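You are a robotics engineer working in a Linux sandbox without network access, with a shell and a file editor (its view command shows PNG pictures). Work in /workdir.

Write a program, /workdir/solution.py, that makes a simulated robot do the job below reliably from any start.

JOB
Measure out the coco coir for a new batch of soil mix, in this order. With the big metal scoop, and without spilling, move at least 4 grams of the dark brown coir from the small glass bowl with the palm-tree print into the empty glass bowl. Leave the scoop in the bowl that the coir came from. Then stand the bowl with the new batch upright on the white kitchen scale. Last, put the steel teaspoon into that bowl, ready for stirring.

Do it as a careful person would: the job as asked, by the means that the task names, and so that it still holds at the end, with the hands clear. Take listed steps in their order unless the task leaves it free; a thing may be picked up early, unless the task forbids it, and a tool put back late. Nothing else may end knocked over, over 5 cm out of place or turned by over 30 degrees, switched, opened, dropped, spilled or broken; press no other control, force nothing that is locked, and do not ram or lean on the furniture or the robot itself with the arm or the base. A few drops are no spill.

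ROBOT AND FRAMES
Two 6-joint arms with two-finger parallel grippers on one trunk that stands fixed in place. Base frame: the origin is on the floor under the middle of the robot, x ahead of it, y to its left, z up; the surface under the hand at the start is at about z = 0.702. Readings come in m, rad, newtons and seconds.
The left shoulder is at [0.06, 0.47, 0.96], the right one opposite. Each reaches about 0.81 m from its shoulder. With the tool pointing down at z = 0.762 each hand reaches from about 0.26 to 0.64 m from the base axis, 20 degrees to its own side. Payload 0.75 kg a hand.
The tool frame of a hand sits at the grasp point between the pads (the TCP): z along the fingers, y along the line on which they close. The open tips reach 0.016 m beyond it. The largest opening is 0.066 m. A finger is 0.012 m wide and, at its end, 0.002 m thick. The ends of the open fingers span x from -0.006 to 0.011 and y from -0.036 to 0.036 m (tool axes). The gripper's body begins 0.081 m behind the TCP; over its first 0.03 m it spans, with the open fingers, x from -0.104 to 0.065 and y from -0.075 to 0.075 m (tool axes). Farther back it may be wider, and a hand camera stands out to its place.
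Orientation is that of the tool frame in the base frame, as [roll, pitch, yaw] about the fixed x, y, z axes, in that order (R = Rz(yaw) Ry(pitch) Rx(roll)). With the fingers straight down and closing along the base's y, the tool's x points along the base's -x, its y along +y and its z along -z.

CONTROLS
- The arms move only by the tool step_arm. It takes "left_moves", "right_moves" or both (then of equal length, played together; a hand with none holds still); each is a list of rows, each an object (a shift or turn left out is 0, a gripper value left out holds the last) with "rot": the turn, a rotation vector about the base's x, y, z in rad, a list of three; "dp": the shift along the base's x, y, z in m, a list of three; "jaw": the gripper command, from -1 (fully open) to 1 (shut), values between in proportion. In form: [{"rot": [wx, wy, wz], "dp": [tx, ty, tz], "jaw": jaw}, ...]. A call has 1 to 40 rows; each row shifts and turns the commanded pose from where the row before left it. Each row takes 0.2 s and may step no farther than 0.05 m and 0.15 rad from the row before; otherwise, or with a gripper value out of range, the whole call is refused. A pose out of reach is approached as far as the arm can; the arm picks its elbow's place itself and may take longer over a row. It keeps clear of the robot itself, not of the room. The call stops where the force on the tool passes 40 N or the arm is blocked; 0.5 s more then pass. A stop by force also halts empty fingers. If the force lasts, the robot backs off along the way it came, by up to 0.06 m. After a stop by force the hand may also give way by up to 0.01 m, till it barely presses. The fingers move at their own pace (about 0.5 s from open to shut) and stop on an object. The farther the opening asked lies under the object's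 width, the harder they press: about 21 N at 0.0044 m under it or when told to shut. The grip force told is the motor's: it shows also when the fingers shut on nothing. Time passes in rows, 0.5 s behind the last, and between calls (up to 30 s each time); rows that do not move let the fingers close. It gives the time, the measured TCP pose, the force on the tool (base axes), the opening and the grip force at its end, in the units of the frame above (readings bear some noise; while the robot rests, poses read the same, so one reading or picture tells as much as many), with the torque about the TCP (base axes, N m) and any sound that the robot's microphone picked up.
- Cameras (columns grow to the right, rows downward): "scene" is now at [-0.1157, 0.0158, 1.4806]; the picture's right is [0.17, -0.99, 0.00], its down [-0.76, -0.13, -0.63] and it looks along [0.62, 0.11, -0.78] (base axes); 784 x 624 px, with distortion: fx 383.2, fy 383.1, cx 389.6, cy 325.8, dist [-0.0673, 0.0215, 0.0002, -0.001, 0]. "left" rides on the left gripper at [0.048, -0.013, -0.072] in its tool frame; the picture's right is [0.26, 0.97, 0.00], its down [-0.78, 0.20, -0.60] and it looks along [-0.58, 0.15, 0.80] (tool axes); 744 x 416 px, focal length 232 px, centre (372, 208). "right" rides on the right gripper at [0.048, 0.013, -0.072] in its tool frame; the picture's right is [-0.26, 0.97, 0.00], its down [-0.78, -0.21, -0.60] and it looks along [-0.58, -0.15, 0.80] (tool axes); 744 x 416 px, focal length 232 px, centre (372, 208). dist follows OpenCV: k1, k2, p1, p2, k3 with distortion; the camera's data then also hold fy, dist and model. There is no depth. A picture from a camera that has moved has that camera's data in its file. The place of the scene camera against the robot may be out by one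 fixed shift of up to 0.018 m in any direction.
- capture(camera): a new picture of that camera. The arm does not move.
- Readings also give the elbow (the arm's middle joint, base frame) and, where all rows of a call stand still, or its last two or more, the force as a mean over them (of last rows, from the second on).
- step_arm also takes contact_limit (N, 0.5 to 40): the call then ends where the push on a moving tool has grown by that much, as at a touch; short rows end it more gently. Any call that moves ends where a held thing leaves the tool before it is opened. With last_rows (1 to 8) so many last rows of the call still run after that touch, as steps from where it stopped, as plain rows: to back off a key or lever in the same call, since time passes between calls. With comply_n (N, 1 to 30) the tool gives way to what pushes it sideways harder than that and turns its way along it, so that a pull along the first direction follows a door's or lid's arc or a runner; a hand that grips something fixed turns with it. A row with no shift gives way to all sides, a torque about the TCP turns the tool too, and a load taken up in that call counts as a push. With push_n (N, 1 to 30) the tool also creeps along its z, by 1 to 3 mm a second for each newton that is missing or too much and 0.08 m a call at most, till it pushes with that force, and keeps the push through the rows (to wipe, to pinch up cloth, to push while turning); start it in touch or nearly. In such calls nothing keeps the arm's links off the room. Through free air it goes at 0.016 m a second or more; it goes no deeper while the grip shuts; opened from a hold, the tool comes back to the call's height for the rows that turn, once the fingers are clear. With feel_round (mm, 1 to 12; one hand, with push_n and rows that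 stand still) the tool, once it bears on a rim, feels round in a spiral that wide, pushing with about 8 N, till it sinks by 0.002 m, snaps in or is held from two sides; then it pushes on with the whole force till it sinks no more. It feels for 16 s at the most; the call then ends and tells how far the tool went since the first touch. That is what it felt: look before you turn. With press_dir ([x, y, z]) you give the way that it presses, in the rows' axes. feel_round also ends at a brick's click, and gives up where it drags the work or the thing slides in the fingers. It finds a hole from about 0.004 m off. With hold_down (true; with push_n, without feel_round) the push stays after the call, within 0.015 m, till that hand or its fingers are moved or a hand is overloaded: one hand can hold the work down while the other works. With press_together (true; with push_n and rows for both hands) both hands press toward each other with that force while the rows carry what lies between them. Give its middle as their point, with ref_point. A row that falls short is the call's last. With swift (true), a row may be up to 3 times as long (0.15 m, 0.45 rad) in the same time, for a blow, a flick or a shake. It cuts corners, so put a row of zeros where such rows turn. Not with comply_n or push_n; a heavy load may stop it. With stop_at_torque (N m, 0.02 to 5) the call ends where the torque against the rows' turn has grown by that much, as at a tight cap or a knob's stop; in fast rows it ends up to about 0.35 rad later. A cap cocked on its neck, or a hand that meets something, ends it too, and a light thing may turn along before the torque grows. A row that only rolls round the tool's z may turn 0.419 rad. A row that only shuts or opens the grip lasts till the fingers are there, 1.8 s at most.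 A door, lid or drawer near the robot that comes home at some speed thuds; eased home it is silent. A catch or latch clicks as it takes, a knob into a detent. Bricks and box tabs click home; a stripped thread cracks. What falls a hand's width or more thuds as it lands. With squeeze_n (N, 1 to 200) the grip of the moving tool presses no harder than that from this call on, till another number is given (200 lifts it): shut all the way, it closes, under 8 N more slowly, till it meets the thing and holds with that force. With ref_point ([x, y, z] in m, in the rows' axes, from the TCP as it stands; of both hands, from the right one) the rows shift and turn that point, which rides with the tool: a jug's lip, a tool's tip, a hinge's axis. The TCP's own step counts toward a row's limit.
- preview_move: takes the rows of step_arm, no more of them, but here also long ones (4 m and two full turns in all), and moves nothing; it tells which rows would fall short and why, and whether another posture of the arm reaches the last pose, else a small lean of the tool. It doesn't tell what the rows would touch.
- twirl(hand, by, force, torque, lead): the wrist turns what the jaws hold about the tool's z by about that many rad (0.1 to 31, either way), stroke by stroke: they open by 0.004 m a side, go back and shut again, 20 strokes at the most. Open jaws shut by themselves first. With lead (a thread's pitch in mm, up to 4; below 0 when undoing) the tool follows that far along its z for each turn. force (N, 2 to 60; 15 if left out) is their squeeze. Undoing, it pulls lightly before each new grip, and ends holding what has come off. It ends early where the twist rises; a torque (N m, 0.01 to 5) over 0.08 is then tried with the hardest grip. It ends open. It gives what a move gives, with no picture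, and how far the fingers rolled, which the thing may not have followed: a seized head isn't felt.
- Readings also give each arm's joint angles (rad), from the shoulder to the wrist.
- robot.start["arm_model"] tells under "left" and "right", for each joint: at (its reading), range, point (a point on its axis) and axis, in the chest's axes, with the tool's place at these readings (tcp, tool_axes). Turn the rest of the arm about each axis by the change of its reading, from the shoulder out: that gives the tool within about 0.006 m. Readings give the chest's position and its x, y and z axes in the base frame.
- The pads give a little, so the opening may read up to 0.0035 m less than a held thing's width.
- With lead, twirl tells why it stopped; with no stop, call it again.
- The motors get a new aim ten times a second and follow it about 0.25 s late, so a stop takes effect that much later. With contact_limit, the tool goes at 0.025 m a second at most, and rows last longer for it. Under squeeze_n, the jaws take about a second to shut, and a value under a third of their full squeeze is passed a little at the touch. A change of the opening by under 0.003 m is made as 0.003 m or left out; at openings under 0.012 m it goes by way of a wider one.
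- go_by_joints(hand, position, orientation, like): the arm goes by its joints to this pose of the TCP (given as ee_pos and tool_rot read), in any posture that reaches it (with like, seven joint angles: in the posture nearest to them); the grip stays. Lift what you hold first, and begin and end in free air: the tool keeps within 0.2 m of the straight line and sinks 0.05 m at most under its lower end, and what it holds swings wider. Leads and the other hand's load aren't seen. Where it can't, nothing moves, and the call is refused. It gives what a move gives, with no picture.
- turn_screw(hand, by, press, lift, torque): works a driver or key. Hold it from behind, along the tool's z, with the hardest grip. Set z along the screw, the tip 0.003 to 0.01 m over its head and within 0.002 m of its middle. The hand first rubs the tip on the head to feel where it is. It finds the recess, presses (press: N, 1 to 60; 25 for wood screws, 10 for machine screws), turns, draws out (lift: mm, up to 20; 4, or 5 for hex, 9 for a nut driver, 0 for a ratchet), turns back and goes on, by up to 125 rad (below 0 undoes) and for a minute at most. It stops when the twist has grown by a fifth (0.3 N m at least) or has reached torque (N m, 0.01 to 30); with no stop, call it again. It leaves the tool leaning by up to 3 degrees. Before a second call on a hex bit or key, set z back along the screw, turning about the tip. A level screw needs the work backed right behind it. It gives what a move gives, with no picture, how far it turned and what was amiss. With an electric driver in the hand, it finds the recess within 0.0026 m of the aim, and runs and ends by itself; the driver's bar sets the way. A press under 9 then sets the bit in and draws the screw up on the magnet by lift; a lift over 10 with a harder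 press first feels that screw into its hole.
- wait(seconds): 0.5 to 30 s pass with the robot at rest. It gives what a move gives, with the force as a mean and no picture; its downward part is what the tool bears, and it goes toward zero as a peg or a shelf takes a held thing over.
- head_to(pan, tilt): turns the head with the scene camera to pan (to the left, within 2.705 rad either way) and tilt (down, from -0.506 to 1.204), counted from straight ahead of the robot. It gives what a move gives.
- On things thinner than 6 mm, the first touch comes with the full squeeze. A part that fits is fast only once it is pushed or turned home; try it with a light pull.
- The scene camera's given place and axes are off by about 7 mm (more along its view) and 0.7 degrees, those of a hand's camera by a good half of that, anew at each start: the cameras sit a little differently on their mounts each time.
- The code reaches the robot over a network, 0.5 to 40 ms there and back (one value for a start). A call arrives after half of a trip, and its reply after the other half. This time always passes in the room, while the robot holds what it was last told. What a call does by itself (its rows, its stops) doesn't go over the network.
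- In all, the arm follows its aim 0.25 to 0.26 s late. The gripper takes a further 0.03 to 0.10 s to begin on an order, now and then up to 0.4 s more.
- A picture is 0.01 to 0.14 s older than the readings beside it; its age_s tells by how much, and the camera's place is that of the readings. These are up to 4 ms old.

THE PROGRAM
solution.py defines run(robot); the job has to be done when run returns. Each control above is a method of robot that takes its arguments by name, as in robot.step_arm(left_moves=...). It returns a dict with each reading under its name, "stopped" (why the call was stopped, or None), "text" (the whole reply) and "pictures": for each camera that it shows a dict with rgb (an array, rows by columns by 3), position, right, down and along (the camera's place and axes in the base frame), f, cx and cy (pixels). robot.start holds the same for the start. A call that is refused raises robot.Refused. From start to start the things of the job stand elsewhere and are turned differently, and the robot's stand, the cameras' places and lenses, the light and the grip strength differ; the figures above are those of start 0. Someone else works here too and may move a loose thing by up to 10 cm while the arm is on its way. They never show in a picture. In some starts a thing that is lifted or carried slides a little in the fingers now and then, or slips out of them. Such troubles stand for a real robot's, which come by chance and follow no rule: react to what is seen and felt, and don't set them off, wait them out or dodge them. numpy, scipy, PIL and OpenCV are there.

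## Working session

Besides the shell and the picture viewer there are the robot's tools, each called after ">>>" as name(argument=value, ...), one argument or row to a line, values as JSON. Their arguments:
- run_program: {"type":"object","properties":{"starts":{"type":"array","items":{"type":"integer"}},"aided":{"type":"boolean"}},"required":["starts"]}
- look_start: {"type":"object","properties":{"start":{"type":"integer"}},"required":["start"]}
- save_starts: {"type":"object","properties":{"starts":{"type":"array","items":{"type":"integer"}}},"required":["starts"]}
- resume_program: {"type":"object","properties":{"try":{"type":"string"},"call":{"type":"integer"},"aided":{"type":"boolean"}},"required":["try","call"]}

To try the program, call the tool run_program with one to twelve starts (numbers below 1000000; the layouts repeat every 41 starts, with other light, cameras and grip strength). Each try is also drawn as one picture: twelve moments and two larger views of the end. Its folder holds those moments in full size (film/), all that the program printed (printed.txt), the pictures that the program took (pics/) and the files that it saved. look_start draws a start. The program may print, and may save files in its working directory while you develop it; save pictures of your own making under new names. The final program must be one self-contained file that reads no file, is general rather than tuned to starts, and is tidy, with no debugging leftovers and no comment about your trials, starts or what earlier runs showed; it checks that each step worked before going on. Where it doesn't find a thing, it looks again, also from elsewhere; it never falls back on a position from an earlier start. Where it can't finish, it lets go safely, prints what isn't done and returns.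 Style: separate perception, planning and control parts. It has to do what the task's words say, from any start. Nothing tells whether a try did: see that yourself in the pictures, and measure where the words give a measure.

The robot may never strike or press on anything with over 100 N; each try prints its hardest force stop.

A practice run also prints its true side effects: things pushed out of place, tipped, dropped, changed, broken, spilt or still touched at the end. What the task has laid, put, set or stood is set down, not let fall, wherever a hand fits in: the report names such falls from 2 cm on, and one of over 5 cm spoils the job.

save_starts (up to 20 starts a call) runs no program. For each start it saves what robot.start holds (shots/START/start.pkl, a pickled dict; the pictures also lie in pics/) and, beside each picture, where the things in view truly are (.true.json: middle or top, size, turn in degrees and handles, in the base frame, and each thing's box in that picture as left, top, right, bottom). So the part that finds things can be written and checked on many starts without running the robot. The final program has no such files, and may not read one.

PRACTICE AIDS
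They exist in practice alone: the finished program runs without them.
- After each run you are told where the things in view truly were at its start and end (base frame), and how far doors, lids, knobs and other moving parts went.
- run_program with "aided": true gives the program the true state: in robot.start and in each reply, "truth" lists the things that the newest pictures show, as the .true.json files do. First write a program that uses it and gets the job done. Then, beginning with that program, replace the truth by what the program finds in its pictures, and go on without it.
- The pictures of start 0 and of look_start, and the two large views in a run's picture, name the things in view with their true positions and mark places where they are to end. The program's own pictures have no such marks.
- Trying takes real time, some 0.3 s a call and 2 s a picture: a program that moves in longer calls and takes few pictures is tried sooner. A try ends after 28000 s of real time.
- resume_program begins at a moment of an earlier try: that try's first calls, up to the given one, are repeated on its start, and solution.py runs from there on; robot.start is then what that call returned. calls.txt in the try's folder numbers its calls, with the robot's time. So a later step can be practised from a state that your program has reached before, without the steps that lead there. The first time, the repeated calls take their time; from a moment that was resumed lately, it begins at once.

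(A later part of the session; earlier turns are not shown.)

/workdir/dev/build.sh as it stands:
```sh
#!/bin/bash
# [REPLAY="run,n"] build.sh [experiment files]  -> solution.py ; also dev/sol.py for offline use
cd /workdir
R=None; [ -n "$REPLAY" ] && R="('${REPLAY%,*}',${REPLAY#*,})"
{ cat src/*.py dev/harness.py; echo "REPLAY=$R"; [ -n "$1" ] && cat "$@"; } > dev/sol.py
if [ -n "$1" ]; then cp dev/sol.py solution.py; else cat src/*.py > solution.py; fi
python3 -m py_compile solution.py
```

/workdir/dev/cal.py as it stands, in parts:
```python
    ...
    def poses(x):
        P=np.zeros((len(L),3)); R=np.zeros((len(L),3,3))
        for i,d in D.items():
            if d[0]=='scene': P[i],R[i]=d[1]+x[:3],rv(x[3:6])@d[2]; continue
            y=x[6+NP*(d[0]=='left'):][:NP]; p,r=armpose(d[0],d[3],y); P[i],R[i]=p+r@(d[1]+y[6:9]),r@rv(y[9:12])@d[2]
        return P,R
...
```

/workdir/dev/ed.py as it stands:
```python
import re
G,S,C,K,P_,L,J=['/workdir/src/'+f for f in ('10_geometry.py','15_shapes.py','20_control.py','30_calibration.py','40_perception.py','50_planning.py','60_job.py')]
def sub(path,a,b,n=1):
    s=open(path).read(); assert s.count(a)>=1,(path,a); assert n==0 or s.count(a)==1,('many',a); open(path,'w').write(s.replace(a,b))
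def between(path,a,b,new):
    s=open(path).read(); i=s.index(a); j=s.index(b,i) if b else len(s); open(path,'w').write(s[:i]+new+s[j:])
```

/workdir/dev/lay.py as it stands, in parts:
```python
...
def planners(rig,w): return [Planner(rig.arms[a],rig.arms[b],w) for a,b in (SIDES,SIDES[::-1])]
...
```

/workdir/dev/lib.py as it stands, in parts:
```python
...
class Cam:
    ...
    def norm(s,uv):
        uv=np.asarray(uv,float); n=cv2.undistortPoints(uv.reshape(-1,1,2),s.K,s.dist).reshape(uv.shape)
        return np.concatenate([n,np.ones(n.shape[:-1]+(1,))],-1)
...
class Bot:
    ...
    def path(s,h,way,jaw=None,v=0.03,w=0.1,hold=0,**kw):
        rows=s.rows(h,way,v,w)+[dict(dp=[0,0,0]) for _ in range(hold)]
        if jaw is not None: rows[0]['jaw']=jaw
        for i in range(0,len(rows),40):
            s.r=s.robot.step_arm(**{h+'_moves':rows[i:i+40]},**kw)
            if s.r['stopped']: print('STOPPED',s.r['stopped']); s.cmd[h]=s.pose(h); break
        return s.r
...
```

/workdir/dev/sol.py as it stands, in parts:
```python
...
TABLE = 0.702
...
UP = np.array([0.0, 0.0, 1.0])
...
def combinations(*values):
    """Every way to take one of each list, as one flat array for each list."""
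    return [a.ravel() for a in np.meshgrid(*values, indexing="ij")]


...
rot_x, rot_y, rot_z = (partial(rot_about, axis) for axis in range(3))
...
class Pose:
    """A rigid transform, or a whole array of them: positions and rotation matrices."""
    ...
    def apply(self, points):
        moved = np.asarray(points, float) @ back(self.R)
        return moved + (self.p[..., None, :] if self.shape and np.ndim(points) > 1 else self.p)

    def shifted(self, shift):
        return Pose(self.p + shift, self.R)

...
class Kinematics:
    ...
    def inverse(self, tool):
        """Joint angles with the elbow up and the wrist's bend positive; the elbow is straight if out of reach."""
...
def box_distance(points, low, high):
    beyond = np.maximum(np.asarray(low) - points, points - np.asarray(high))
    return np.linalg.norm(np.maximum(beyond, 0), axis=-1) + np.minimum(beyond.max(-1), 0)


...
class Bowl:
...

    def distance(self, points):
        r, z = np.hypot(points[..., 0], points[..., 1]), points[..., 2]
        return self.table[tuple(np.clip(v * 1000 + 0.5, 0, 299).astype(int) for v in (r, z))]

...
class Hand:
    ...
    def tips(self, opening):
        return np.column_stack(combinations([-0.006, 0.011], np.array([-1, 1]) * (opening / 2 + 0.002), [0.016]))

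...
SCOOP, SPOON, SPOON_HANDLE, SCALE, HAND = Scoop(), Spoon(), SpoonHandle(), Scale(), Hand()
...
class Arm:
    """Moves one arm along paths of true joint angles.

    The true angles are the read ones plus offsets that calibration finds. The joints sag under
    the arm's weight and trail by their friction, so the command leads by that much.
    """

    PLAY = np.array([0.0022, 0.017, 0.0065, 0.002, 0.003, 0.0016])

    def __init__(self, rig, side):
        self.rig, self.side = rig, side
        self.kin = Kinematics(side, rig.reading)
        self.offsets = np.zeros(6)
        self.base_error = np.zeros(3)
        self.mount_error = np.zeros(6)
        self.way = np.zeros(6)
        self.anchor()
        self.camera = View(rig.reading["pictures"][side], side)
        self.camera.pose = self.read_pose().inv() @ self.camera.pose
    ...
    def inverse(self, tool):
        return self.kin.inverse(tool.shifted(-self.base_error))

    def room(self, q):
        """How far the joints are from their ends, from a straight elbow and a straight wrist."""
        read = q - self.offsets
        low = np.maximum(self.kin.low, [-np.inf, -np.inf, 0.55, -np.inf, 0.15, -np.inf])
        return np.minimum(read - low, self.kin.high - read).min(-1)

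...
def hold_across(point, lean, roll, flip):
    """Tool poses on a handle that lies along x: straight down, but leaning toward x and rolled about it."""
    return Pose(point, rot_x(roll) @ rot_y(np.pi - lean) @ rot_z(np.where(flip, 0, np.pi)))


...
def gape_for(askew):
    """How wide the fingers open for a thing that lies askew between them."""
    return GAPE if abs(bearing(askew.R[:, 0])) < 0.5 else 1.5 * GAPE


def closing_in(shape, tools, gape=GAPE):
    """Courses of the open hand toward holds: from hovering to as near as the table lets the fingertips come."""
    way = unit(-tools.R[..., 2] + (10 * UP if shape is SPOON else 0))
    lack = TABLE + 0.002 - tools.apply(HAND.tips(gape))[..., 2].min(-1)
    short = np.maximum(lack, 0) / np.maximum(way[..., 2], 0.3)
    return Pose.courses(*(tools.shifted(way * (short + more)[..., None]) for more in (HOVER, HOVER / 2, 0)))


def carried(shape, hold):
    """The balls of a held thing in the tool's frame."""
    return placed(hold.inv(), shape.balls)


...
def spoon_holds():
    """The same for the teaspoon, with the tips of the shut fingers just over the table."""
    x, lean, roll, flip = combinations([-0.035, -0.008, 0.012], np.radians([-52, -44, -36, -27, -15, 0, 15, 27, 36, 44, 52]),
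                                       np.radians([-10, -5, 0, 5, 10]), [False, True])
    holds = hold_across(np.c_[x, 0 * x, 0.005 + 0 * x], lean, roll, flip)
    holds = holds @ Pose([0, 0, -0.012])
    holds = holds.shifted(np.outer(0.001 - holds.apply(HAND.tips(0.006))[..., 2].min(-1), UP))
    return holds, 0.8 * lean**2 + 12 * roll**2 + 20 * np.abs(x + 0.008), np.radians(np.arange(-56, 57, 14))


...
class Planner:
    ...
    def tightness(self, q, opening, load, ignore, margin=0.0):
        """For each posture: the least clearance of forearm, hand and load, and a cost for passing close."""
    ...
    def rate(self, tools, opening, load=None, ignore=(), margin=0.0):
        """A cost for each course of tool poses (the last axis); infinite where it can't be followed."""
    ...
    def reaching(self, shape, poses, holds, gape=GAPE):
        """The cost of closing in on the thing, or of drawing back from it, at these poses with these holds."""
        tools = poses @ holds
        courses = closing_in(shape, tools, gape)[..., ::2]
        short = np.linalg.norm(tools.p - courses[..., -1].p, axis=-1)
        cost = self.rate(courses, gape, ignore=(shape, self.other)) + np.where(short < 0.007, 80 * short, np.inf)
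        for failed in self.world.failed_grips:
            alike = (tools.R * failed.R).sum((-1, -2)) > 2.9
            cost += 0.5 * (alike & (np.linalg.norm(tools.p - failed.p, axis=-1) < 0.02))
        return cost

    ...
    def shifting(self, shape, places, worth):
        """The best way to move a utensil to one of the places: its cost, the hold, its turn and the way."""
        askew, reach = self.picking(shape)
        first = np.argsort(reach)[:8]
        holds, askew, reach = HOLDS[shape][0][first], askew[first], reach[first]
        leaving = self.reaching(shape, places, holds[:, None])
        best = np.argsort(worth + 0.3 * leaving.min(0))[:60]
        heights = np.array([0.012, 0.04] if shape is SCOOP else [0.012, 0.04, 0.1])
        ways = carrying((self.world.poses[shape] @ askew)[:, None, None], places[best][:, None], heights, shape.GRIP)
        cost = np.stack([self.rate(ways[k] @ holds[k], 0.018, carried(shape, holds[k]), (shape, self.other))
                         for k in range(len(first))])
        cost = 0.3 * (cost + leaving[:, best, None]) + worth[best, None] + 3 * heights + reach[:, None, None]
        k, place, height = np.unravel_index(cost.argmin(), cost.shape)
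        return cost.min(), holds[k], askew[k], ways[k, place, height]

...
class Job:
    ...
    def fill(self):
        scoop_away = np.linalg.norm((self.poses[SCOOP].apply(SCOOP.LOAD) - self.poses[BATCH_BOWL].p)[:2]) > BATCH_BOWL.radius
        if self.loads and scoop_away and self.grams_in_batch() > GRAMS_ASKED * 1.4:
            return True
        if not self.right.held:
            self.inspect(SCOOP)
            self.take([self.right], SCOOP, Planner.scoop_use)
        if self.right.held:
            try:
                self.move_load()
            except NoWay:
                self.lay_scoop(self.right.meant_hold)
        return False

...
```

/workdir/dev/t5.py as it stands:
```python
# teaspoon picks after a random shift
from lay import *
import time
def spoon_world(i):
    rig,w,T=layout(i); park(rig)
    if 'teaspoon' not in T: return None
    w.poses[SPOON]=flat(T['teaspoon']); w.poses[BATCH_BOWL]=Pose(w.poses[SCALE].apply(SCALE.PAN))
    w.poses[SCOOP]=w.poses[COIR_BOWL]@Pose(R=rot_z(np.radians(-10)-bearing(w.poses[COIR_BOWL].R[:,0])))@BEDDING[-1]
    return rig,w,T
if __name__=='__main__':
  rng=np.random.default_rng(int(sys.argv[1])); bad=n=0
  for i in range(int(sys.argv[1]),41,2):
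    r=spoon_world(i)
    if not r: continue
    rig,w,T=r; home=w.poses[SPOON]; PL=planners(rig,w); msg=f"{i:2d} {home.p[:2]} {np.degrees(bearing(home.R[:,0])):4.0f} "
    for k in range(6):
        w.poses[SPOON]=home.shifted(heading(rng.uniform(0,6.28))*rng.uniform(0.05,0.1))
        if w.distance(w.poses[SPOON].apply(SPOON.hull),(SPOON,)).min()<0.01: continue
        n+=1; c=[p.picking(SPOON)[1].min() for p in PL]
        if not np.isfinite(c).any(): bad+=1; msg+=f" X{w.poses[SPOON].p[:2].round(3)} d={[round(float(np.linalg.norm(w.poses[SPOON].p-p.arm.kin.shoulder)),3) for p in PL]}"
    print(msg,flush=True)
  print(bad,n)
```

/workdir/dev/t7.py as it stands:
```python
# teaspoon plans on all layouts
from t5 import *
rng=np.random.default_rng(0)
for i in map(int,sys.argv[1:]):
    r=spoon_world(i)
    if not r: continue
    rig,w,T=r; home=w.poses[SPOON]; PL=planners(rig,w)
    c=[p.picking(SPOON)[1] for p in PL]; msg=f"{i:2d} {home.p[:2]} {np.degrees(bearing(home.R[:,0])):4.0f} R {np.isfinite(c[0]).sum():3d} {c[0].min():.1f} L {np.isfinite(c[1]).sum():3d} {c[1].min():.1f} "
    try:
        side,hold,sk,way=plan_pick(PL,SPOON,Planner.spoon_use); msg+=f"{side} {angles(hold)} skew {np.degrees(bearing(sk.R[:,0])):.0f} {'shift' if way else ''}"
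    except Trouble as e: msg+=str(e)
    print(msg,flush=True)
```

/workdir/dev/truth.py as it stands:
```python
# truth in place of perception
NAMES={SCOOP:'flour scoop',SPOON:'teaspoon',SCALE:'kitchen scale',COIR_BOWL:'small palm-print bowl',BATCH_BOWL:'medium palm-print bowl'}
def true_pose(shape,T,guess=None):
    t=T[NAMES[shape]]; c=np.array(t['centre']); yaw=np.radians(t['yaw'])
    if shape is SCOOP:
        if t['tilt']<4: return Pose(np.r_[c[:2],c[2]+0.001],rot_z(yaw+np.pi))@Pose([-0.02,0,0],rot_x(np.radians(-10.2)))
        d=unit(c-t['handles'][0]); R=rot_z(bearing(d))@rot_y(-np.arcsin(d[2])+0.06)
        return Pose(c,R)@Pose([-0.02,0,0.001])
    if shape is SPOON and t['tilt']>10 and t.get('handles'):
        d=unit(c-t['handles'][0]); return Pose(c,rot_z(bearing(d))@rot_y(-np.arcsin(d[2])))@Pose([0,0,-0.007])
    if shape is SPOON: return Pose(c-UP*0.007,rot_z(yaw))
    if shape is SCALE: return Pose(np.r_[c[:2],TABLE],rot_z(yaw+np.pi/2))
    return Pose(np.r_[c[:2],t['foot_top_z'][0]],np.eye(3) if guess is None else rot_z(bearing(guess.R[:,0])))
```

```bash
cd /workdir && python3 - <<'EOF'
import sys; sys.path.insert(0,'dev')
from ed import *
sub(L,"self.rate(ways[k] @ holds[k], 0.018, carried(shape, holds[k]), (shape, self.other))\n                         for k","self.rate(ways[k][..., 1:] @ holds[k], 0.018, carried(shape, holds[k]), (shape, self.other))\n                         for k")
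sub(J,"GRAMS_ASKED * 1.4","GRAMS_ASKED * 1.3")
EOF
dev/build.sh dev/truth.py; cd dev; export OMP_NUM_THREADS=1 OPENBLAS_NUM_THREADS=1; cat > t6.py <<'EOF'
from t5 import *
rig,w,T=spoon_world(int(sys.argv[1])); PL=planners(rig,w)
if len(sys.argv)>2: w.poses[SPOON]=Pose([float(sys.argv[2]),float(sys.argv[3]),TABLE],rot_z(np.radians(float(sys.argv[4]))))
print({getattr(s,'name','cyl'):p.p[:2] for s,p in w.poses.items()})
x,lean,roll,flip=combinations([-0.055,-0.035,-0.008,0.012],np.radians([-52,-44,-36,-27,-20,20,27,36,44,52]),np.radians([-25,-18,-10,0,10,18,25]),[False,True])
holds=hold_across(np.c_[x,0*x,0.005+0*x],lean,roll,flip)@Pose([0,0,-0.012]); holds=holds.shifted(np.outer(0.001-holds.apply(HAND.tips(0.006))[...,2].min(-1),UP))
pivots=holds.apply([0,0,0.012])*[1,0,0]
for p in PL:
  out=[]
  for sk in range(-56,57,14):
    askew=Pose(pivots,rot_z(np.radians(sk)))@Pose(-pivots); gape=gape_for(askew[0]); tools=w.poses[SPOON]@askew@holds
    C=closing_in(SPOON,tools,gape); q=p.arm.inverse(C); room=p.arm.room(q).min(-1)
    for k in np.nonzero(room>-0.15)[0]:
        cl=p.tightness(q[k],gape,None,(SPOON,p.other))[0].min()
        if cl>-0.006: out.append((-room[k],f"{p.arm.side} skew {sk} x {x[k]} lean {np.degrees(lean[k]):.0f} roll {np.degrees(roll[k]):.0f} {flip[k]} room {room[k]:.2f} clear {cl:.3f} short {np.linalg.norm(tools.p[k]-C.p[k,-1]):.3f} {q[k,-1].round(2)}"))
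  print(len(out)); print('\n'.join(o for _,o in sorted(out)[:22]))
EOF
python3 t6.py 29; python3 t7.py 29
```

```text
{'coir bowl': array([ 0.51, -0.17]), 'batch bowl': array([0.388, 0.19 ]), 'scale': array([0.37, 0.19]), 'scoop': array([ 0.446, -0.159]), 'cyl': array([ 0.85 , -0.055]), 'teaspoon': array([ 0.58 , -0.019])}
96
right skew -14 x 0.012 lean -36 roll 25 False room 0.08 clear -0.006 short 0.007 [ 0.84  1.14  0.97 -0.86  0.56  0.6 ]
right skew -28 x 0.012 lean -44 roll 18 False room 0.08 clear -0.002 short 0.006 [ 0.85  1.14  1.01 -1.05  0.55  1.04]
right skew -14 x -0.008 lean -44 roll 18 False room 0.07 clear -0.004 short 0.006 [ 0.8   1.15  1.   -0.92  0.34  0.72]
right skew -28 x 0.012 lean -36 roll 10 False room 0.06 clear 0.000 short 0.004 [ 0.81  1.16  0.9  -0.6   0.6   0.68]
right skew -14 x -0.008 lean -44 roll 25 False room 0.06 clear 0.001 short 0.007 [ 0.83  1.17  0.98 -1.1   0.43  0.82]
right skew -28 x 0.012 lean -36 roll 10 True room 0.06 clear -0.002 short 0.004 [ 0.81  1.17  0.89 -0.6   0.6  -2.46]
right skew -42 x 0.012 lean -27 roll -10 True room 0.04 clear -0.003 short 0.005 [ 0.73  1.18  0.79 -0.12  0.68 -2.53]
right skew -28 x 0.012 lean -44 roll 25 False room 0.04 clear 0.003 short 0.007 [ 0.88  1.18  0.94 -1.1   0.66  1.01]
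right skew -14 x -0.008 lean -36 roll 10 False room 0.03 clear -0.002 short 0.004 [ 0.77  1.19  0.82 -0.33  0.52  0.21]
right skew -28 x 0.012 lean -36 roll 18 False room 0.02 clear 0.006 short 0.006 [ 0.85  1.2   0.81 -0.73  0.72  0.72]
right skew -14 x -0.008 lean -36 roll 18 False room 0.02 clear 0.004 short 0.006 [ 0.81  1.21  0.81 -0.57  0.57  0.37]
right skew 14 x -0.035 lean -44 roll 25 False room 0.01 clear -0.005 short 0.007 [ 0.7   1.21  0.88  0.4   0.21 -1.05]
right skew -28 x 0.012 lean -36 roll 18 True room 0.01 clear 0.003 short 0.006 [ 0.85  1.21  0.81 -0.73  0.72 -2.42]
right skew -42 x 0.012 lean -20 roll -18 True room 0.01 clear -0.003 short 0.008 [ 0.67  1.21  0.7   0.17  0.79 -2.75]
right skew 0 x -0.035 lean -44 roll 25 False room 0.00 clear 0.003 short 0.007 [ 0.77  1.22  0.86 -0.65  0.26  0.18]
right skew -14 x 0.012 lean -27 roll 18 False room 0.00 clear -0.001 short 0.006 [ 0.81  1.22  0.72 -0.45  0.78  0.25]
right skew -28 x 0.012 lean -27 roll 0 False room 0.00 clear -0.000 short 0.001 [ 0.75  1.22  0.71 -0.17  0.76  0.35]
right skew 0 x -0.035 lean -44 roll 18 False room -0.00 clear 0.001 short 0.006 [ 0.74  1.22  0.83 -0.2   0.27 -0.19]
right skew -14 x -0.035 lean -52 roll 18 False room -0.00 clear -0.005 short 0.006 [ 0.8   1.23  0.91 -1.25  0.26  1.02]
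right skew -28 x -0.008 lean -44 roll 18 False room -0.01 clear 0.000 short 0.006 [ 0.86  1.23  0.82 -0.93  0.61  0.9 ]
right skew -14 x -0.008 lean -36 roll 25 False room -0.01 clear 0.007 short 0.007 [ 0.84  1.23  0.78 -0.75  0.63  0.47]
right skew 14 x -0.035 lean -44 roll 18 False room -0.02 clear -0.005 short 0.006 [ 0.68  1.24  0.8   0.53  0.34 -1.1 ]
253
left skew 56 x -0.055 lean 52 roll 25 True room 0.06 clear 0.002 short 0.011 [ 0.62  1.15  1.09  1.82  0.22 -2.51]
left skew 56 x -0.055 lean 36 roll 25 True room 0.06 clear 0.007 short 0.011 [ 0.68  1.16  0.91 -0.05  0.32 -0.61]
left skew -56 x -0.055 lean -44 roll 25 False room 0.06 clear 0.007 short 0.011 [ 0.75  1.16  0.97 -0.98  0.31  1.78]
left skew 56 x -0.055 lean 44 roll 18 True room 0.06 clear 0.007 short 0.008 [ 0.62  1.17  0.95  0.7   0.29 -1.29]
left skew 56 x -0.055 lean 52 roll 18 True room 0.05 clear 0.004 short 0.008 [ 0.59  1.17  1.03  1.46  0.29 -2.06]
left skew 56 x -0.035 lean 52 roll 18 True room 0.05 clear 0.004 short 0.008 [ 0.63  1.17  1.02  1.46  0.26 -2.04]
left skew 56 x -0.055 lean 36 roll 25 False room 0.05 clear 0.007 short 0.011 [ 0.68  1.17  0.9  -0.05  0.32  2.53]
left skew 56 x -0.035 lean 44 roll 18 True room 0.05 clear 0.007 short 0.008 [ 0.66  1.17  0.94  0.62  0.28 -1.19]
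left skew -56 x -0.055 lean -44 roll 25 True room 0.05 clear -0.006 short 0.011 [ 0.75  1.17  0.96 -0.99  0.31 -1.36]
left skew -56 x -0.055 lean -36 roll 25 False room 0.05 clear 0.007 short 0.011 [ 0.72  1.17  0.89 -0.37  0.37  1.16]
left skew 56 x -0.035 lean 36 roll 25 True room 0.05 clear 0.007 short 0.011 [ 0.72  1.17  0.89 -0.12  0.34 -0.52]
left skew 56 x -0.008 lean 52 roll 18 True room 0.05 clear 0.004 short 0.008 [ 0.68  1.17  1.01  1.44  0.22 -1.99]
left skew -56 x -0.035 lean -44 roll 25 False room 0.04 clear 0.007 short 0.011 [ 0.79  1.18  0.94 -0.97  0.35  1.78]
left skew -56 x -0.055 lean -36 roll 25 True room 0.04 clear 0.007 short 0.011 [ 0.72  1.18  0.89 -0.37  0.36 -1.98]
left skew 56 x -0.035 lean 36 roll 25 False room 0.04 clear 0.007 short 0.011 [ 0.72  1.18  0.88 -0.12  0.33  2.63]
left skew 56 x -0.008 lean 44 roll 18 True room 0.04 clear 0.007 short 0.008 [ 0.71  1.18  0.92  0.5   0.26 -1.04]
left skew 42 x -0.055 lean 44 roll 25 True room 0.04 clear 0.007 short 0.011 [ 0.58  1.18  0.93  1.    0.39 -1.85]
left skew 56 x 0.012 lean 52 roll 18 True room 0.04 clear 0.004 short 0.008 [ 0.72  1.18  0.99  1.39  0.19 -1.92]
left skew 42 x -0.035 lean 44 roll 25 True room 0.04 clear 0.007 short 0.011 [ 0.62  1.18  0.93  0.98  0.37 -1.8 ]
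left skew 42 x -0.055 lean 36 roll 25 True room 0.04 clear 0.007 short 0.011 [ 0.62  1.18  0.86  0.5   0.41 -1.34]
left skew -56 x -0.055 lean -52 roll 25 False room 0.04 clear 0.006 short 0.011 [ 0.79  1.18  1.   -1.49  0.39  2.3 ]
left skew -56 x -0.035 lean -36 roll 25 False room 0.04 clear 0.007 short 0.011 [ 0.75  1.18  0.86 -0.41  0.39  1.22]
29 [ 0.58  -0.019] -124 R   2 3.8 L   0 inf right lean -36 roll  10 flip 0 skew -28 shift
```

View /workdir/shots/29/pics/000_scene.png

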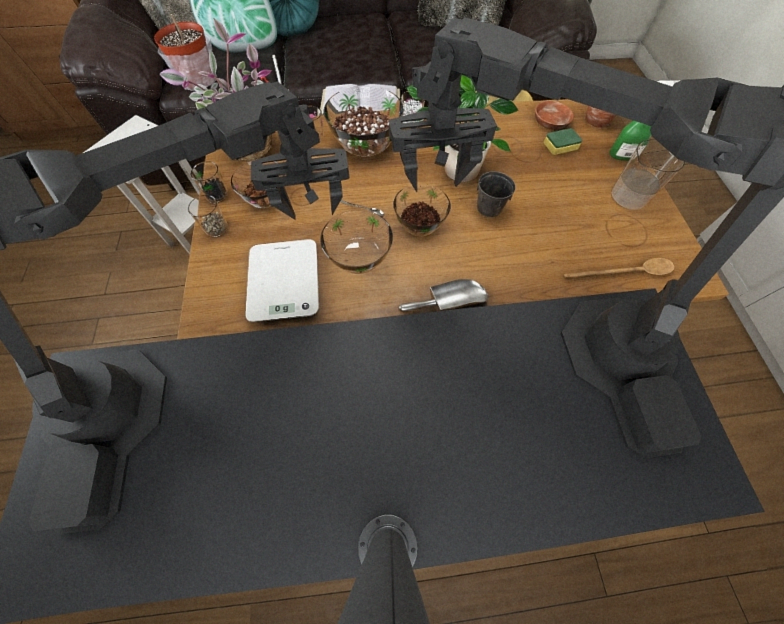

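```bash
cd /workdir && python3 - <<'EOF'
import sys; sys.path.insert(0,'dev')
from ed import *
sub(C,"""        return np.minimum(read - low, self.kin.high - read).min(-1)""","""        return np.minimum(read - low, self.kin.high + self.SPARE - read).min(-1)""")
sub(C,"""    PLAY = np.array([0.0022, 0.017, 0.0065, 0.002, 0.003, 0.0016])
""","""    PLAY = np.array([0.0022, 0.017, 0.0065, 0.002, 0.003, 0.0016])
    # The outstretched arm sags toward the shoulder's end, so its command stays short of it.
    SPARE = np.array([0.0, 0.028, 0.0, 0.0, 0.0, 0.0])
""")
sub(L,"np.radians([-10, -5, 0, 5, 10]), [False, True])","np.radians([-17, -10, -5, 0, 5, 10, 17]), [False, True])")
sub(L,"""        cost = self.rate(courses, gape, ignore=(shape, self.other)) + np.where(short < 0.007, 80 * short, np.inf)
""","""        leeway = SPOON.underside(holds.apply([0, 0, 0.012])[..., 0]) - 0.001 if shape is SPOON else 0.007
        cost = self.rate(courses, gape, ignore=(shape, self.other)) + np.where(short < leeway, 80 * short, np.inf)
""")
sub(S,"""    def distance(self, points):
        return box_distance(points, [-0.07, -0.012, 0], [0.07, 0.012, 0.013])
""","""    def underside(self, x):
        return np.interp(x, self.STATIONS[:, 0], self.STATIONS[:, 3])

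    def distance(self, points):
        return box_distance(points, [-0.07, -0.012, 0], [0.07, 0.012, 0.013])
""")
EOF
dev/build.sh dev/truth.py; cd dev; export OMP_NUM_THREADS=1 OPENBLAS_NUM_THREADS=1; (python3 t7.py 29 1 2 26 38 39 5 16 11 4 22 > /tmp/a.txt; python3 t5.py 1 >> /tmp/a.txt ) & timeout 560 python3 t5.py 0 | grep "X\|^[0-9]* [0-9]*$"; wait; grep "X\|R \|^[0-9]* [0-9]*$" /tmp/a.txt
```

```text
 4 [0.588 0.11 ] -135  X[0.687 0.108] d=[0.891, 0.769]
16 [0.579 0.058]  -86  X[ 0.649 -0.   ] d=[0.796, 0.797]
28 [0.582 0.063] -159  X[0.637 0.012] d=[0.795, 0.781] X[0.66  0.023] d=[0.819, 0.791]
38 [0.597 0.036]  104  X[0.663 0.079] d=[0.856, 0.763]
5 106
29 [ 0.58  -0.019] -124 R   5 3.6 L   3 5.4 left lean  52 roll  10 flip 1 skew 56 
 1 [ 0.554 -0.057]   84 R  37 2.4 L   4 4.5 right lean  27 roll  -5 flip 1 skew -28 shift
 2 [0.53 0.1 ]  -90 R   0 inf L  13 2.4 left lean  15 roll -10 flip 0 skew 14 
26 [ 0.568 -0.024] -118 R  74 1.5 L   6 4.4 right lean -36 roll   0 flip 0 skew -14 shift
38 [0.597 0.036]  104 R   0 inf L  51 2.3 left lean -36 roll -10 flip 0 skew 14 shift
39 [0.568 0.065] -133 R   0 inf L 113 2.4 left lean  27 roll   5 flip 1 skew 56 
 5 [0.578 0.045]   21 R   7 2.8 L  82 1.9 left lean  36 roll   0 flip 1 skew -28 
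16 [0.579 0.058]  -86 R   0 inf L  75 1.8 left lean  27 roll   5 flip 1 skew 14 
11 [0.48 0.05]  -90 R  79 1.6 L  39 2.1 left lean  15 roll  -5 flip 0 skew -14 
 4 [0.588 0.11 ] -135 R   0 inf L 131 1.9 left lean  15 roll  10 flip 1 skew 42 
22 [0.622 0.16 ]   56 R   0 inf L 178 2.2 left lean  27 roll  -5 flip 1 skew -28 
 7 [0.61 0.09] -163  X[0.65  0.026] d=[0.813, 0.782]
25 [ 0.537 -0.013]  134  X[ 0.605 -0.029] d=[0.747, 0.783]
29 [ 0.58  -0.019] -124  X[ 0.654 -0.011] d=[0.794, 0.807] X[ 0.643 -0.031] d=[0.774, 0.811]
39 [0.568 0.065] -133  X[0.654 0.039] d=[0.824, 0.778]
5 101
```

```bash
cd /workdir && dev/build.sh dev/truth.py dev/trace.py
```

```text
(no output)
```

>>> run_program(
  starts=[26,27,31,32,35,38,39,70],
  aided=true,
)

```text
start 26: the program ran to its end; ended at 286 s after 139 calls; force stops 0; side effects: none; picture: runs/032_start26/film.png
truly, at the start (base frame, m): flour scoop middle [0.239, -0.275, 0.723], turned -94.0 degrees; small palm-print bowl middle [0.469, -0.243, 0.738], turned -99.0 degrees; medium palm-print bowl middle [0.42, -0.05, 0.742], turned -90.0 degrees; kitchen scale pan top [0.388, 0.14, 0.72], turned -90.0 degrees; teaspoon middle [0.568, -0.024, 0.709], turned -118.0 degrees; kitchen scale tare button middle [0.284, 0.085, 0.721], slid to -0.0 (shut 0.0, open 0.002); kitchen scale middle [0.37, 0.14, 0.711], turned -90.0 degrees; small nursery pot middle [0.545, -0.42, 0.744], turned -90.0 degrees; potted climbing plant middle [0.74, -0.37, 0.815], turned -90.0 degrees; plain glass tumbler middle [0.565, 0.325, 0.745], turned -20.0 degrees; small flamingo bowl middle [0.66, 0.195, 0.738], turned -35.0 degrees
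truly, at the end (base frame, m): flour scoop middle [0.239, -0.275, 0.723], turned -94.0 degrees; small palm-print bowl middle [0.469, -0.243, 0.738], turned -99.0 degrees; medium palm-print bowl middle [0.42, -0.05, 0.742], turned -90.0 degrees; kitchen scale pan top [0.388, 0.14, 0.72], turned -90.0 degrees; teaspoon middle [0.568, -0.024, 0.709], turned -118.0 degrees; small nursery pot middle [0.545, -0.42, 0.744], turned -90.0 degrees; wooden spoon middle [0.3, -0.7, 0.71], turned -90.0 degrees
truly, parts that move: kitchen scale tare button slides from 0 (shut) to 2 (open) mm: -0 at the start, -0 to -0 on the way, -0 at the end; right table drawer slides from 0 (shut) to 300 (open) mm: 0 at the start, 0 to 0 on the way, 0 at the end
T: 61 the scoop can't be picked up where it lies
T: 68 the scoop can't be picked up where it lies
T: 75 the scoop can't be picked up where it lies
T: 82 the scoop can't be picked up where it lies
T: 89 the scoop can't be picked up where it lies
T: 96 the scoop can't be picked up where it lies
T: 103 the scoop can't be picked up where it lies
T: 110 the scoop can't be picked up where it lies
T: 117 the scoop can't be picked up where it lies
T: 124 the scoop can't be picked up where it lies
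T: 131 the scoop can't be picked up where it lies
T: 138 the scoop can't be picked up where it lies
Stopped, since the scoop can't be picked up where it lies. Not done: moving the coir into the empty bowl; leaving the scoop in the coir bowl; standing the batch on the scale; putting the teaspoon in.

start 27: the program ran to its end; ended at 618 s after 322 calls; force stops 0; side effects: none; picture: runs/032_start27/film.png
truly, at the start (base frame, m): flour scoop middle [0.318, -0.253, 0.723], turned -114.0 degrees; small palm-print bowl middle [0.51, -0.12, 0.738], turned -90.0 degrees; medium palm-print bowl middle [0.42, 0.05, 0.742], turned -90.0 degrees; kitchen scale pan top [0.388, 0.24, 0.72], turned -90.0 degrees; teaspoon middle [0.582, 0.085, 0.709], turned 144.0 degrees; kitchen scale tare button middle [0.284, 0.185, 0.721], slid to -0.0 (shut 0.0, open 0.002); kitchen scale middle [0.37, 0.24, 0.711], turned -90.0 degrees; small nursery pot middle [0.545, -0.32, 0.744], turned -90.0 degrees
truly, at the end (base frame, m): flour scoop middle [0.459, -0.116, 0.789], turned 179.0 degrees; small palm-print bowl middle [0.51, -0.12, 0.738], turned -90.0 degrees; medium palm-print bowl middle [0.388, 0.238, 0.76], turned -93.0 degrees; kitchen scale pan top [0.388, 0.24, 0.72], turned -90.0 degrees; teaspoon middle [0.385, 0.253, 0.759], turned -97.0 degrees; wooden spoon middle [0.3, -0.6, 0.71], turned -90.0 degrees; plain glass tumbler middle [0.565, 0.425, 0.745], turned -20.0 degrees; measuring jug middle [0.55, -0.75, 0.774], turned -70.0 degrees; small nursery pot middle [0.545, -0.32, 0.744], turned -90.0 degrees; kitchen scale middle [0.37, 0.24, 0.711], turned -90.0 degrees
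truly, parts that move: kitchen scale tare button slides from 0 (shut) to 2 (open) mm: -0 at the start, -0 to -0 on the way, -0 at the end
T: 66 the scoop isn't where it was
g=6.8

start 31: the program ran to its end; ended at 625 s after 307 calls; force stops 0; side effects: none; picture: runs/032_start31/film.png
truly, at the start (base frame, m): flour scoop middle [0.299, -0.223, 0.723], turned -148.0 degrees; small palm-print bowl middle [0.51, -0.12, 0.738], turned -90.0 degrees; medium palm-print bowl middle [0.42, 0.05, 0.742], turned -90.0 degrees; kitchen scale pan top [0.388, 0.24, 0.72], turned -90.0 degrees; teaspoon middle [0.518, 0.231, 0.709], turned -97.0 degrees; kitchen scale tare button middle [0.284, 0.185, 0.721], slid to -0.0 (shut 0.0, open 0.002); kitchen scale middle [0.37, 0.24, 0.711], turned -90.0 degrees
truly, at the end (base frame, m): flour scoop middle [0.461, -0.1, 0.789], turned 167.0 degrees; small palm-print bowl middle [0.51, -0.12, 0.738], turned -90.0 degrees; medium palm-print bowl middle [0.384, 0.24, 0.76], turned -95.0 degrees; kitchen scale pan top [0.382, 0.241, 0.72], turned -92.0 degrees; teaspoon middle [0.359, 0.261, 0.77], turned -16.0 degrees; wooden spoon middle [0.3, -0.6, 0.71], turned -90.0 degrees; plain glass tumbler middle [0.565, 0.425, 0.745], turned -20.0 degrees; small nursery pot middle [0.545, -0.32, 0.744], turned -90.0 degrees; measuring jug middle [0.55, -0.75, 0.774], turned -70.0 degrees
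truly, parts that move: kitchen scale tare button slides from 0 (shut) to 2 (open) mm: -0 at the start, -0 to -0 on the way, -0 at the end
g=5.7

start 32: the program ran to its end; ended at 967 s after 502 calls; force stops 0; side effects: none; picture: runs/032_start32/film.png
truly, at the start (base frame, m): flour scoop middle [0.253, -0.177, 0.723], turned 161.0 degrees; small palm-print bowl middle [0.46, -0.07, 0.738], turned -90.0 degrees; medium palm-print bowl middle [0.37, 0.1, 0.742], turned -90.0 degrees; kitchen scale pan top [0.338, 0.29, 0.72], turned -90.0 degrees; teaspoon middle [0.545, 0.161, 0.709], turned -159.0 degrees; kitchen scale tare button middle [0.234, 0.235, 0.721], slid to -0.0 (shut 0.0, open 0.002); kitchen scale middle [0.32, 0.29, 0.711], turned -90.0 degrees; small nursery pot middle [0.495, -0.27, 0.744], turned -90.0 degrees
truly, at the end (base frame, m): flour scoop middle [0.415, -0.043, 0.79], turned 150.0 degrees; small palm-print bowl middle [0.46, -0.07, 0.738], turned -90.0 degrees; medium palm-print bowl middle [0.338, 0.29, 0.76], turned -96.0 degrees; kitchen scale pan top [0.338, 0.29, 0.72], turned -90.0 degrees; teaspoon middle [0.325, 0.291, 0.76], turned 27.0 degrees; wooden spoon middle [0.25, -0.55, 0.71], turned -90.0 degrees; plain glass tumbler middle [0.515, 0.475, 0.745], turned -20.0 degrees; measuring jug middle [0.5, -0.7, 0.774], turned -70.0 degrees; kitchen scale middle [0.32, 0.29, 0.711], turned -90.0 degrees; small nursery pot middle [0.495, -0.27, 0.744], turned -90.0 degrees
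truly, parts that move: kitchen scale tare button slides from 0 (shut) to 2 (open) mm: -0 at the start, -0 to -0 on the way, -0 at the end; plant mister bottle trigger turns from 0 (shut) to 20 (open) degrees: -0 at the start, -0 to -0 on the way, -0 at the end
g=3.4 g=4.3 g=4.1 g=8.0

start 35: the program ran to its end; ended at 952 s after 482 calls; force stops 0; side effects: none; picture: runs/032_start35/film.png
truly, at the start (base frame, m): flour scoop middle [0.273, -0.225, 0.723], turned 70.0 degrees; small palm-print bowl middle [0.46, -0.07, 0.738], turned -90.0 degrees; medium palm-print bowl middle [0.37, 0.1, 0.742], turned -90.0 degrees; kitchen scale pan top [0.338, 0.29, 0.72], turned -90.0 degrees; teaspoon middle [0.596, 0.162, 0.709], turned -158.0 degrees; kitchen scale middle [0.32, 0.29, 0.711], turned -90.0 degrees; kitchen scale tare button middle [0.234, 0.235, 0.721], slid to -0.0 (shut 0.0, open 0.002); small nursery pot middle [0.495, -0.27, 0.744], turned -90.0 degrees; small flamingo bowl middle [0.61, 0.345, 0.738], turned -35.0 degrees; plain glass tumbler middle [0.515, 0.475, 0.745], turned -20.0 degrees; potted climbing plant middle [0.69, -0.22, 0.815], turned -90.0 degrees
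truly, at the end (base frame, m): flour scoop middle [0.411, -0.06, 0.789], turned 167.0 degrees; small palm-print bowl middle [0.46, -0.07, 0.738], turned -90.0 degrees; medium palm-print bowl middle [0.337, 0.291, 0.76], turned -112.0 degrees; kitchen scale pan top [0.338, 0.29, 0.72], turned -90.0 degrees; teaspoon middle [0.337, 0.302, 0.76], turned -75.0 degrees; wooden spoon middle [0.25, -0.55, 0.71], turned -90.0 degrees; measuring jug middle [0.5, -0.7, 0.774], turned -70.0 degrees; plain glass tumbler middle [0.515, 0.475, 0.745], turned -20.0 degrees; kitchen scale middle [0.32, 0.29, 0.711], turned -90.0 degrees; small nursery pot middle [0.495, -0.27, 0.744], turned -90.0 degrees
truly, parts that move: kitchen scale tare button slides from 0 (shut) to 2 (open) mm: -0 at the start, -0 to -0 on the way, -0 at the end
T: 66 the scoop isn't where it was
g=2.1 g=4.9 g=6.3

start 38: the program ran to its end; ended at 797 s after 416 calls; force stops 0; side effects: none; picture: runs/032_start38/film.png
truly, at the start (base frame, m): flour scoop middle [0.28, -0.258, 0.723], turned 123.0 degrees; small palm-print bowl middle [0.46, -0.17, 0.738], turned -90.0 degrees; medium palm-print bowl middle [0.37, 0.0, 0.742], turned -90.0 degrees; kitchen scale pan top [0.338, 0.19, 0.72], turned -90.0 degrees; teaspoon middle [0.597, 0.036, 0.709], turned 104.0 degrees; kitchen scale tare button middle [0.234, 0.135, 0.721], slid to -0.0 (shut 0.0, open 0.002); kitchen scale middle [0.32, 0.19, 0.711], turned -90.0 degrees; small nursery pot middle [0.495, -0.37, 0.744], turned -90.0 degrees; small flamingo bowl middle [0.61, 0.245, 0.738], turned -35.0 degrees; plain glass tumbler middle [0.515, 0.375, 0.745], turned -20.0 degrees; potted climbing plant middle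 [0.69, -0.32, 0.815], turned -90.0 degrees
truly, at the end (base frame, m): flour scoop middle [0.437, -0.212, 0.788], turned -120.0 degrees; small palm-print bowl middle [0.46, -0.169, 0.738], turned -90.0 degrees; medium palm-print bowl middle [0.339, 0.19, 0.76], turned -87.0 degrees; kitchen scale pan top [0.338, 0.19, 0.72], turned -90.0 degrees; teaspoon middle [0.35, 0.202, 0.76], turned -99.0 degrees; plain glass tumbler middle [0.515, 0.375, 0.745], turned -20.0 degrees; small nursery pot middle [0.495, -0.37, 0.744], turned -90.0 degrees; wooden spoon middle [0.25, -0.65, 0.71], turned -90.0 degrees
truly, parts that move: kitchen scale tare button slides from 0 (shut) to 2 (open) mm: -0 at the start, -0 to -0 on the way, -0 at the end
g=4.0 g=5.8 T: 338 the teaspoon isn't where it was

start 39: the program ran to its end; ended at 804 s after 408 calls; force stops 0; side effects: none; picture: runs/032_start39/film.png
truly, at the start (base frame, m): flour scoop middle [0.261, -0.193, 0.723], turned -180.0 degrees; small palm-print bowl middle [0.46, -0.17, 0.738], turned -90.0 degrees; medium palm-print bowl middle [0.37, 0.0, 0.742], turned -90.0 degrees; kitchen scale pan top [0.338, 0.19, 0.72], turned -90.0 degrees; teaspoon middle [0.568, 0.065, 0.709], turned -133.0 degrees; kitchen scale tare button middle [0.234, 0.135, 0.721], slid to -0.0 (shut 0.0, open 0.002); kitchen scale middle [0.32, 0.19, 0.711], turned -90.0 degrees; small nursery pot middle [0.495, -0.37, 0.744], turned -90.0 degrees; small flamingo bowl middle [0.61, 0.245, 0.738], turned -35.0 degrees; plain glass tumbler middle [0.515, 0.375, 0.745], turned -20.0 degrees
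truly, at the end (base frame, m): flour scoop middle [0.423, -0.132, 0.789], turned 137.0 degrees; small palm-print bowl middle [0.46, -0.17, 0.738], turned -90.0 degrees; medium palm-print bowl middle [0.337, 0.189, 0.76], turned -93.0 degrees; kitchen scale pan top [0.338, 0.19, 0.72], turned -90.0 degrees; teaspoon middle [0.327, 0.192, 0.76], turned -30.0 degrees; small nursery pot middle [0.495, -0.37, 0.744], turned -90.0 degrees; wooden spoon middle [0.25, -0.65, 0.71], turned -90.0 degrees; plain glass tumbler middle [0.515, 0.375, 0.745], turned -20.0 degrees
truly, parts that move: kitchen scale tare button slides from 0 (shut) to 2 (open) mm: -0 at the start, -0 to -0 on the way, -0 at the end
T: 66 the scoop isn't where it was
g=4.9 g=6.6 T: 352 the left arm stopped: stopped in row 4 (left hand): the force on the t

start 70: the program ran to its end; ended at 1079 s after 533 calls; force stops 0; side effects: none; picture: runs/032_start70/film.png
truly, at the start (base frame, m): flour scoop middle [0.264, -0.185, 0.723], turned 99.0 degrees; small palm-print bowl middle [0.51, -0.17, 0.738], turned -90.0 degrees; medium palm-print bowl middle [0.42, 0.0, 0.742], turned -90.0 degrees; kitchen scale pan top [0.388, 0.19, 0.72], turned -90.0 degrees; teaspoon middle [0.58, -0.019, 0.709], turned -124.0 degrees; kitchen scale tare button middle [0.284, 0.135, 0.721], slid to -0.0 (shut 0.0, open 0.002); kitchen scale middle [0.37, 0.19, 0.711], turned -90.0 degrees; small nursery pot middle [0.545, -0.37, 0.744], turned -90.0 degrees
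truly, at the end (base frame, m): flour scoop middle [0.46, -0.159, 0.789], turned 169.0 degrees; small palm-print bowl middle [0.51, -0.17, 0.738], turned -90.0 degrees; medium palm-print bowl middle [0.389, 0.189, 0.76], turned -91.0 degrees; kitchen scale pan top [0.388, 0.19, 0.72], turned -90.0 degrees; teaspoon middle [0.38, 0.201, 0.759], turned -45.0 degrees; wooden spoon middle [0.3, -0.65, 0.71], turned -90.0 degrees; small nursery pot middle [0.545, -0.37, 0.744], turned -90.0 degrees; plain glass tumbler middle [0.565, 0.375, 0.745], turned -20.0 degrees
truly, parts that move: kitchen scale tare button slides from 0 (shut) to 2 (open) mm: -0 at the start, -0 to -0 on the way, -0 at the end; left table drawer slides from 0 (shut) to 300 (open) mm: 0 at the start, 0 to 0 on the way, 0 at the end
g=3.7 g=4.2 g=4.8 g=6.0
```

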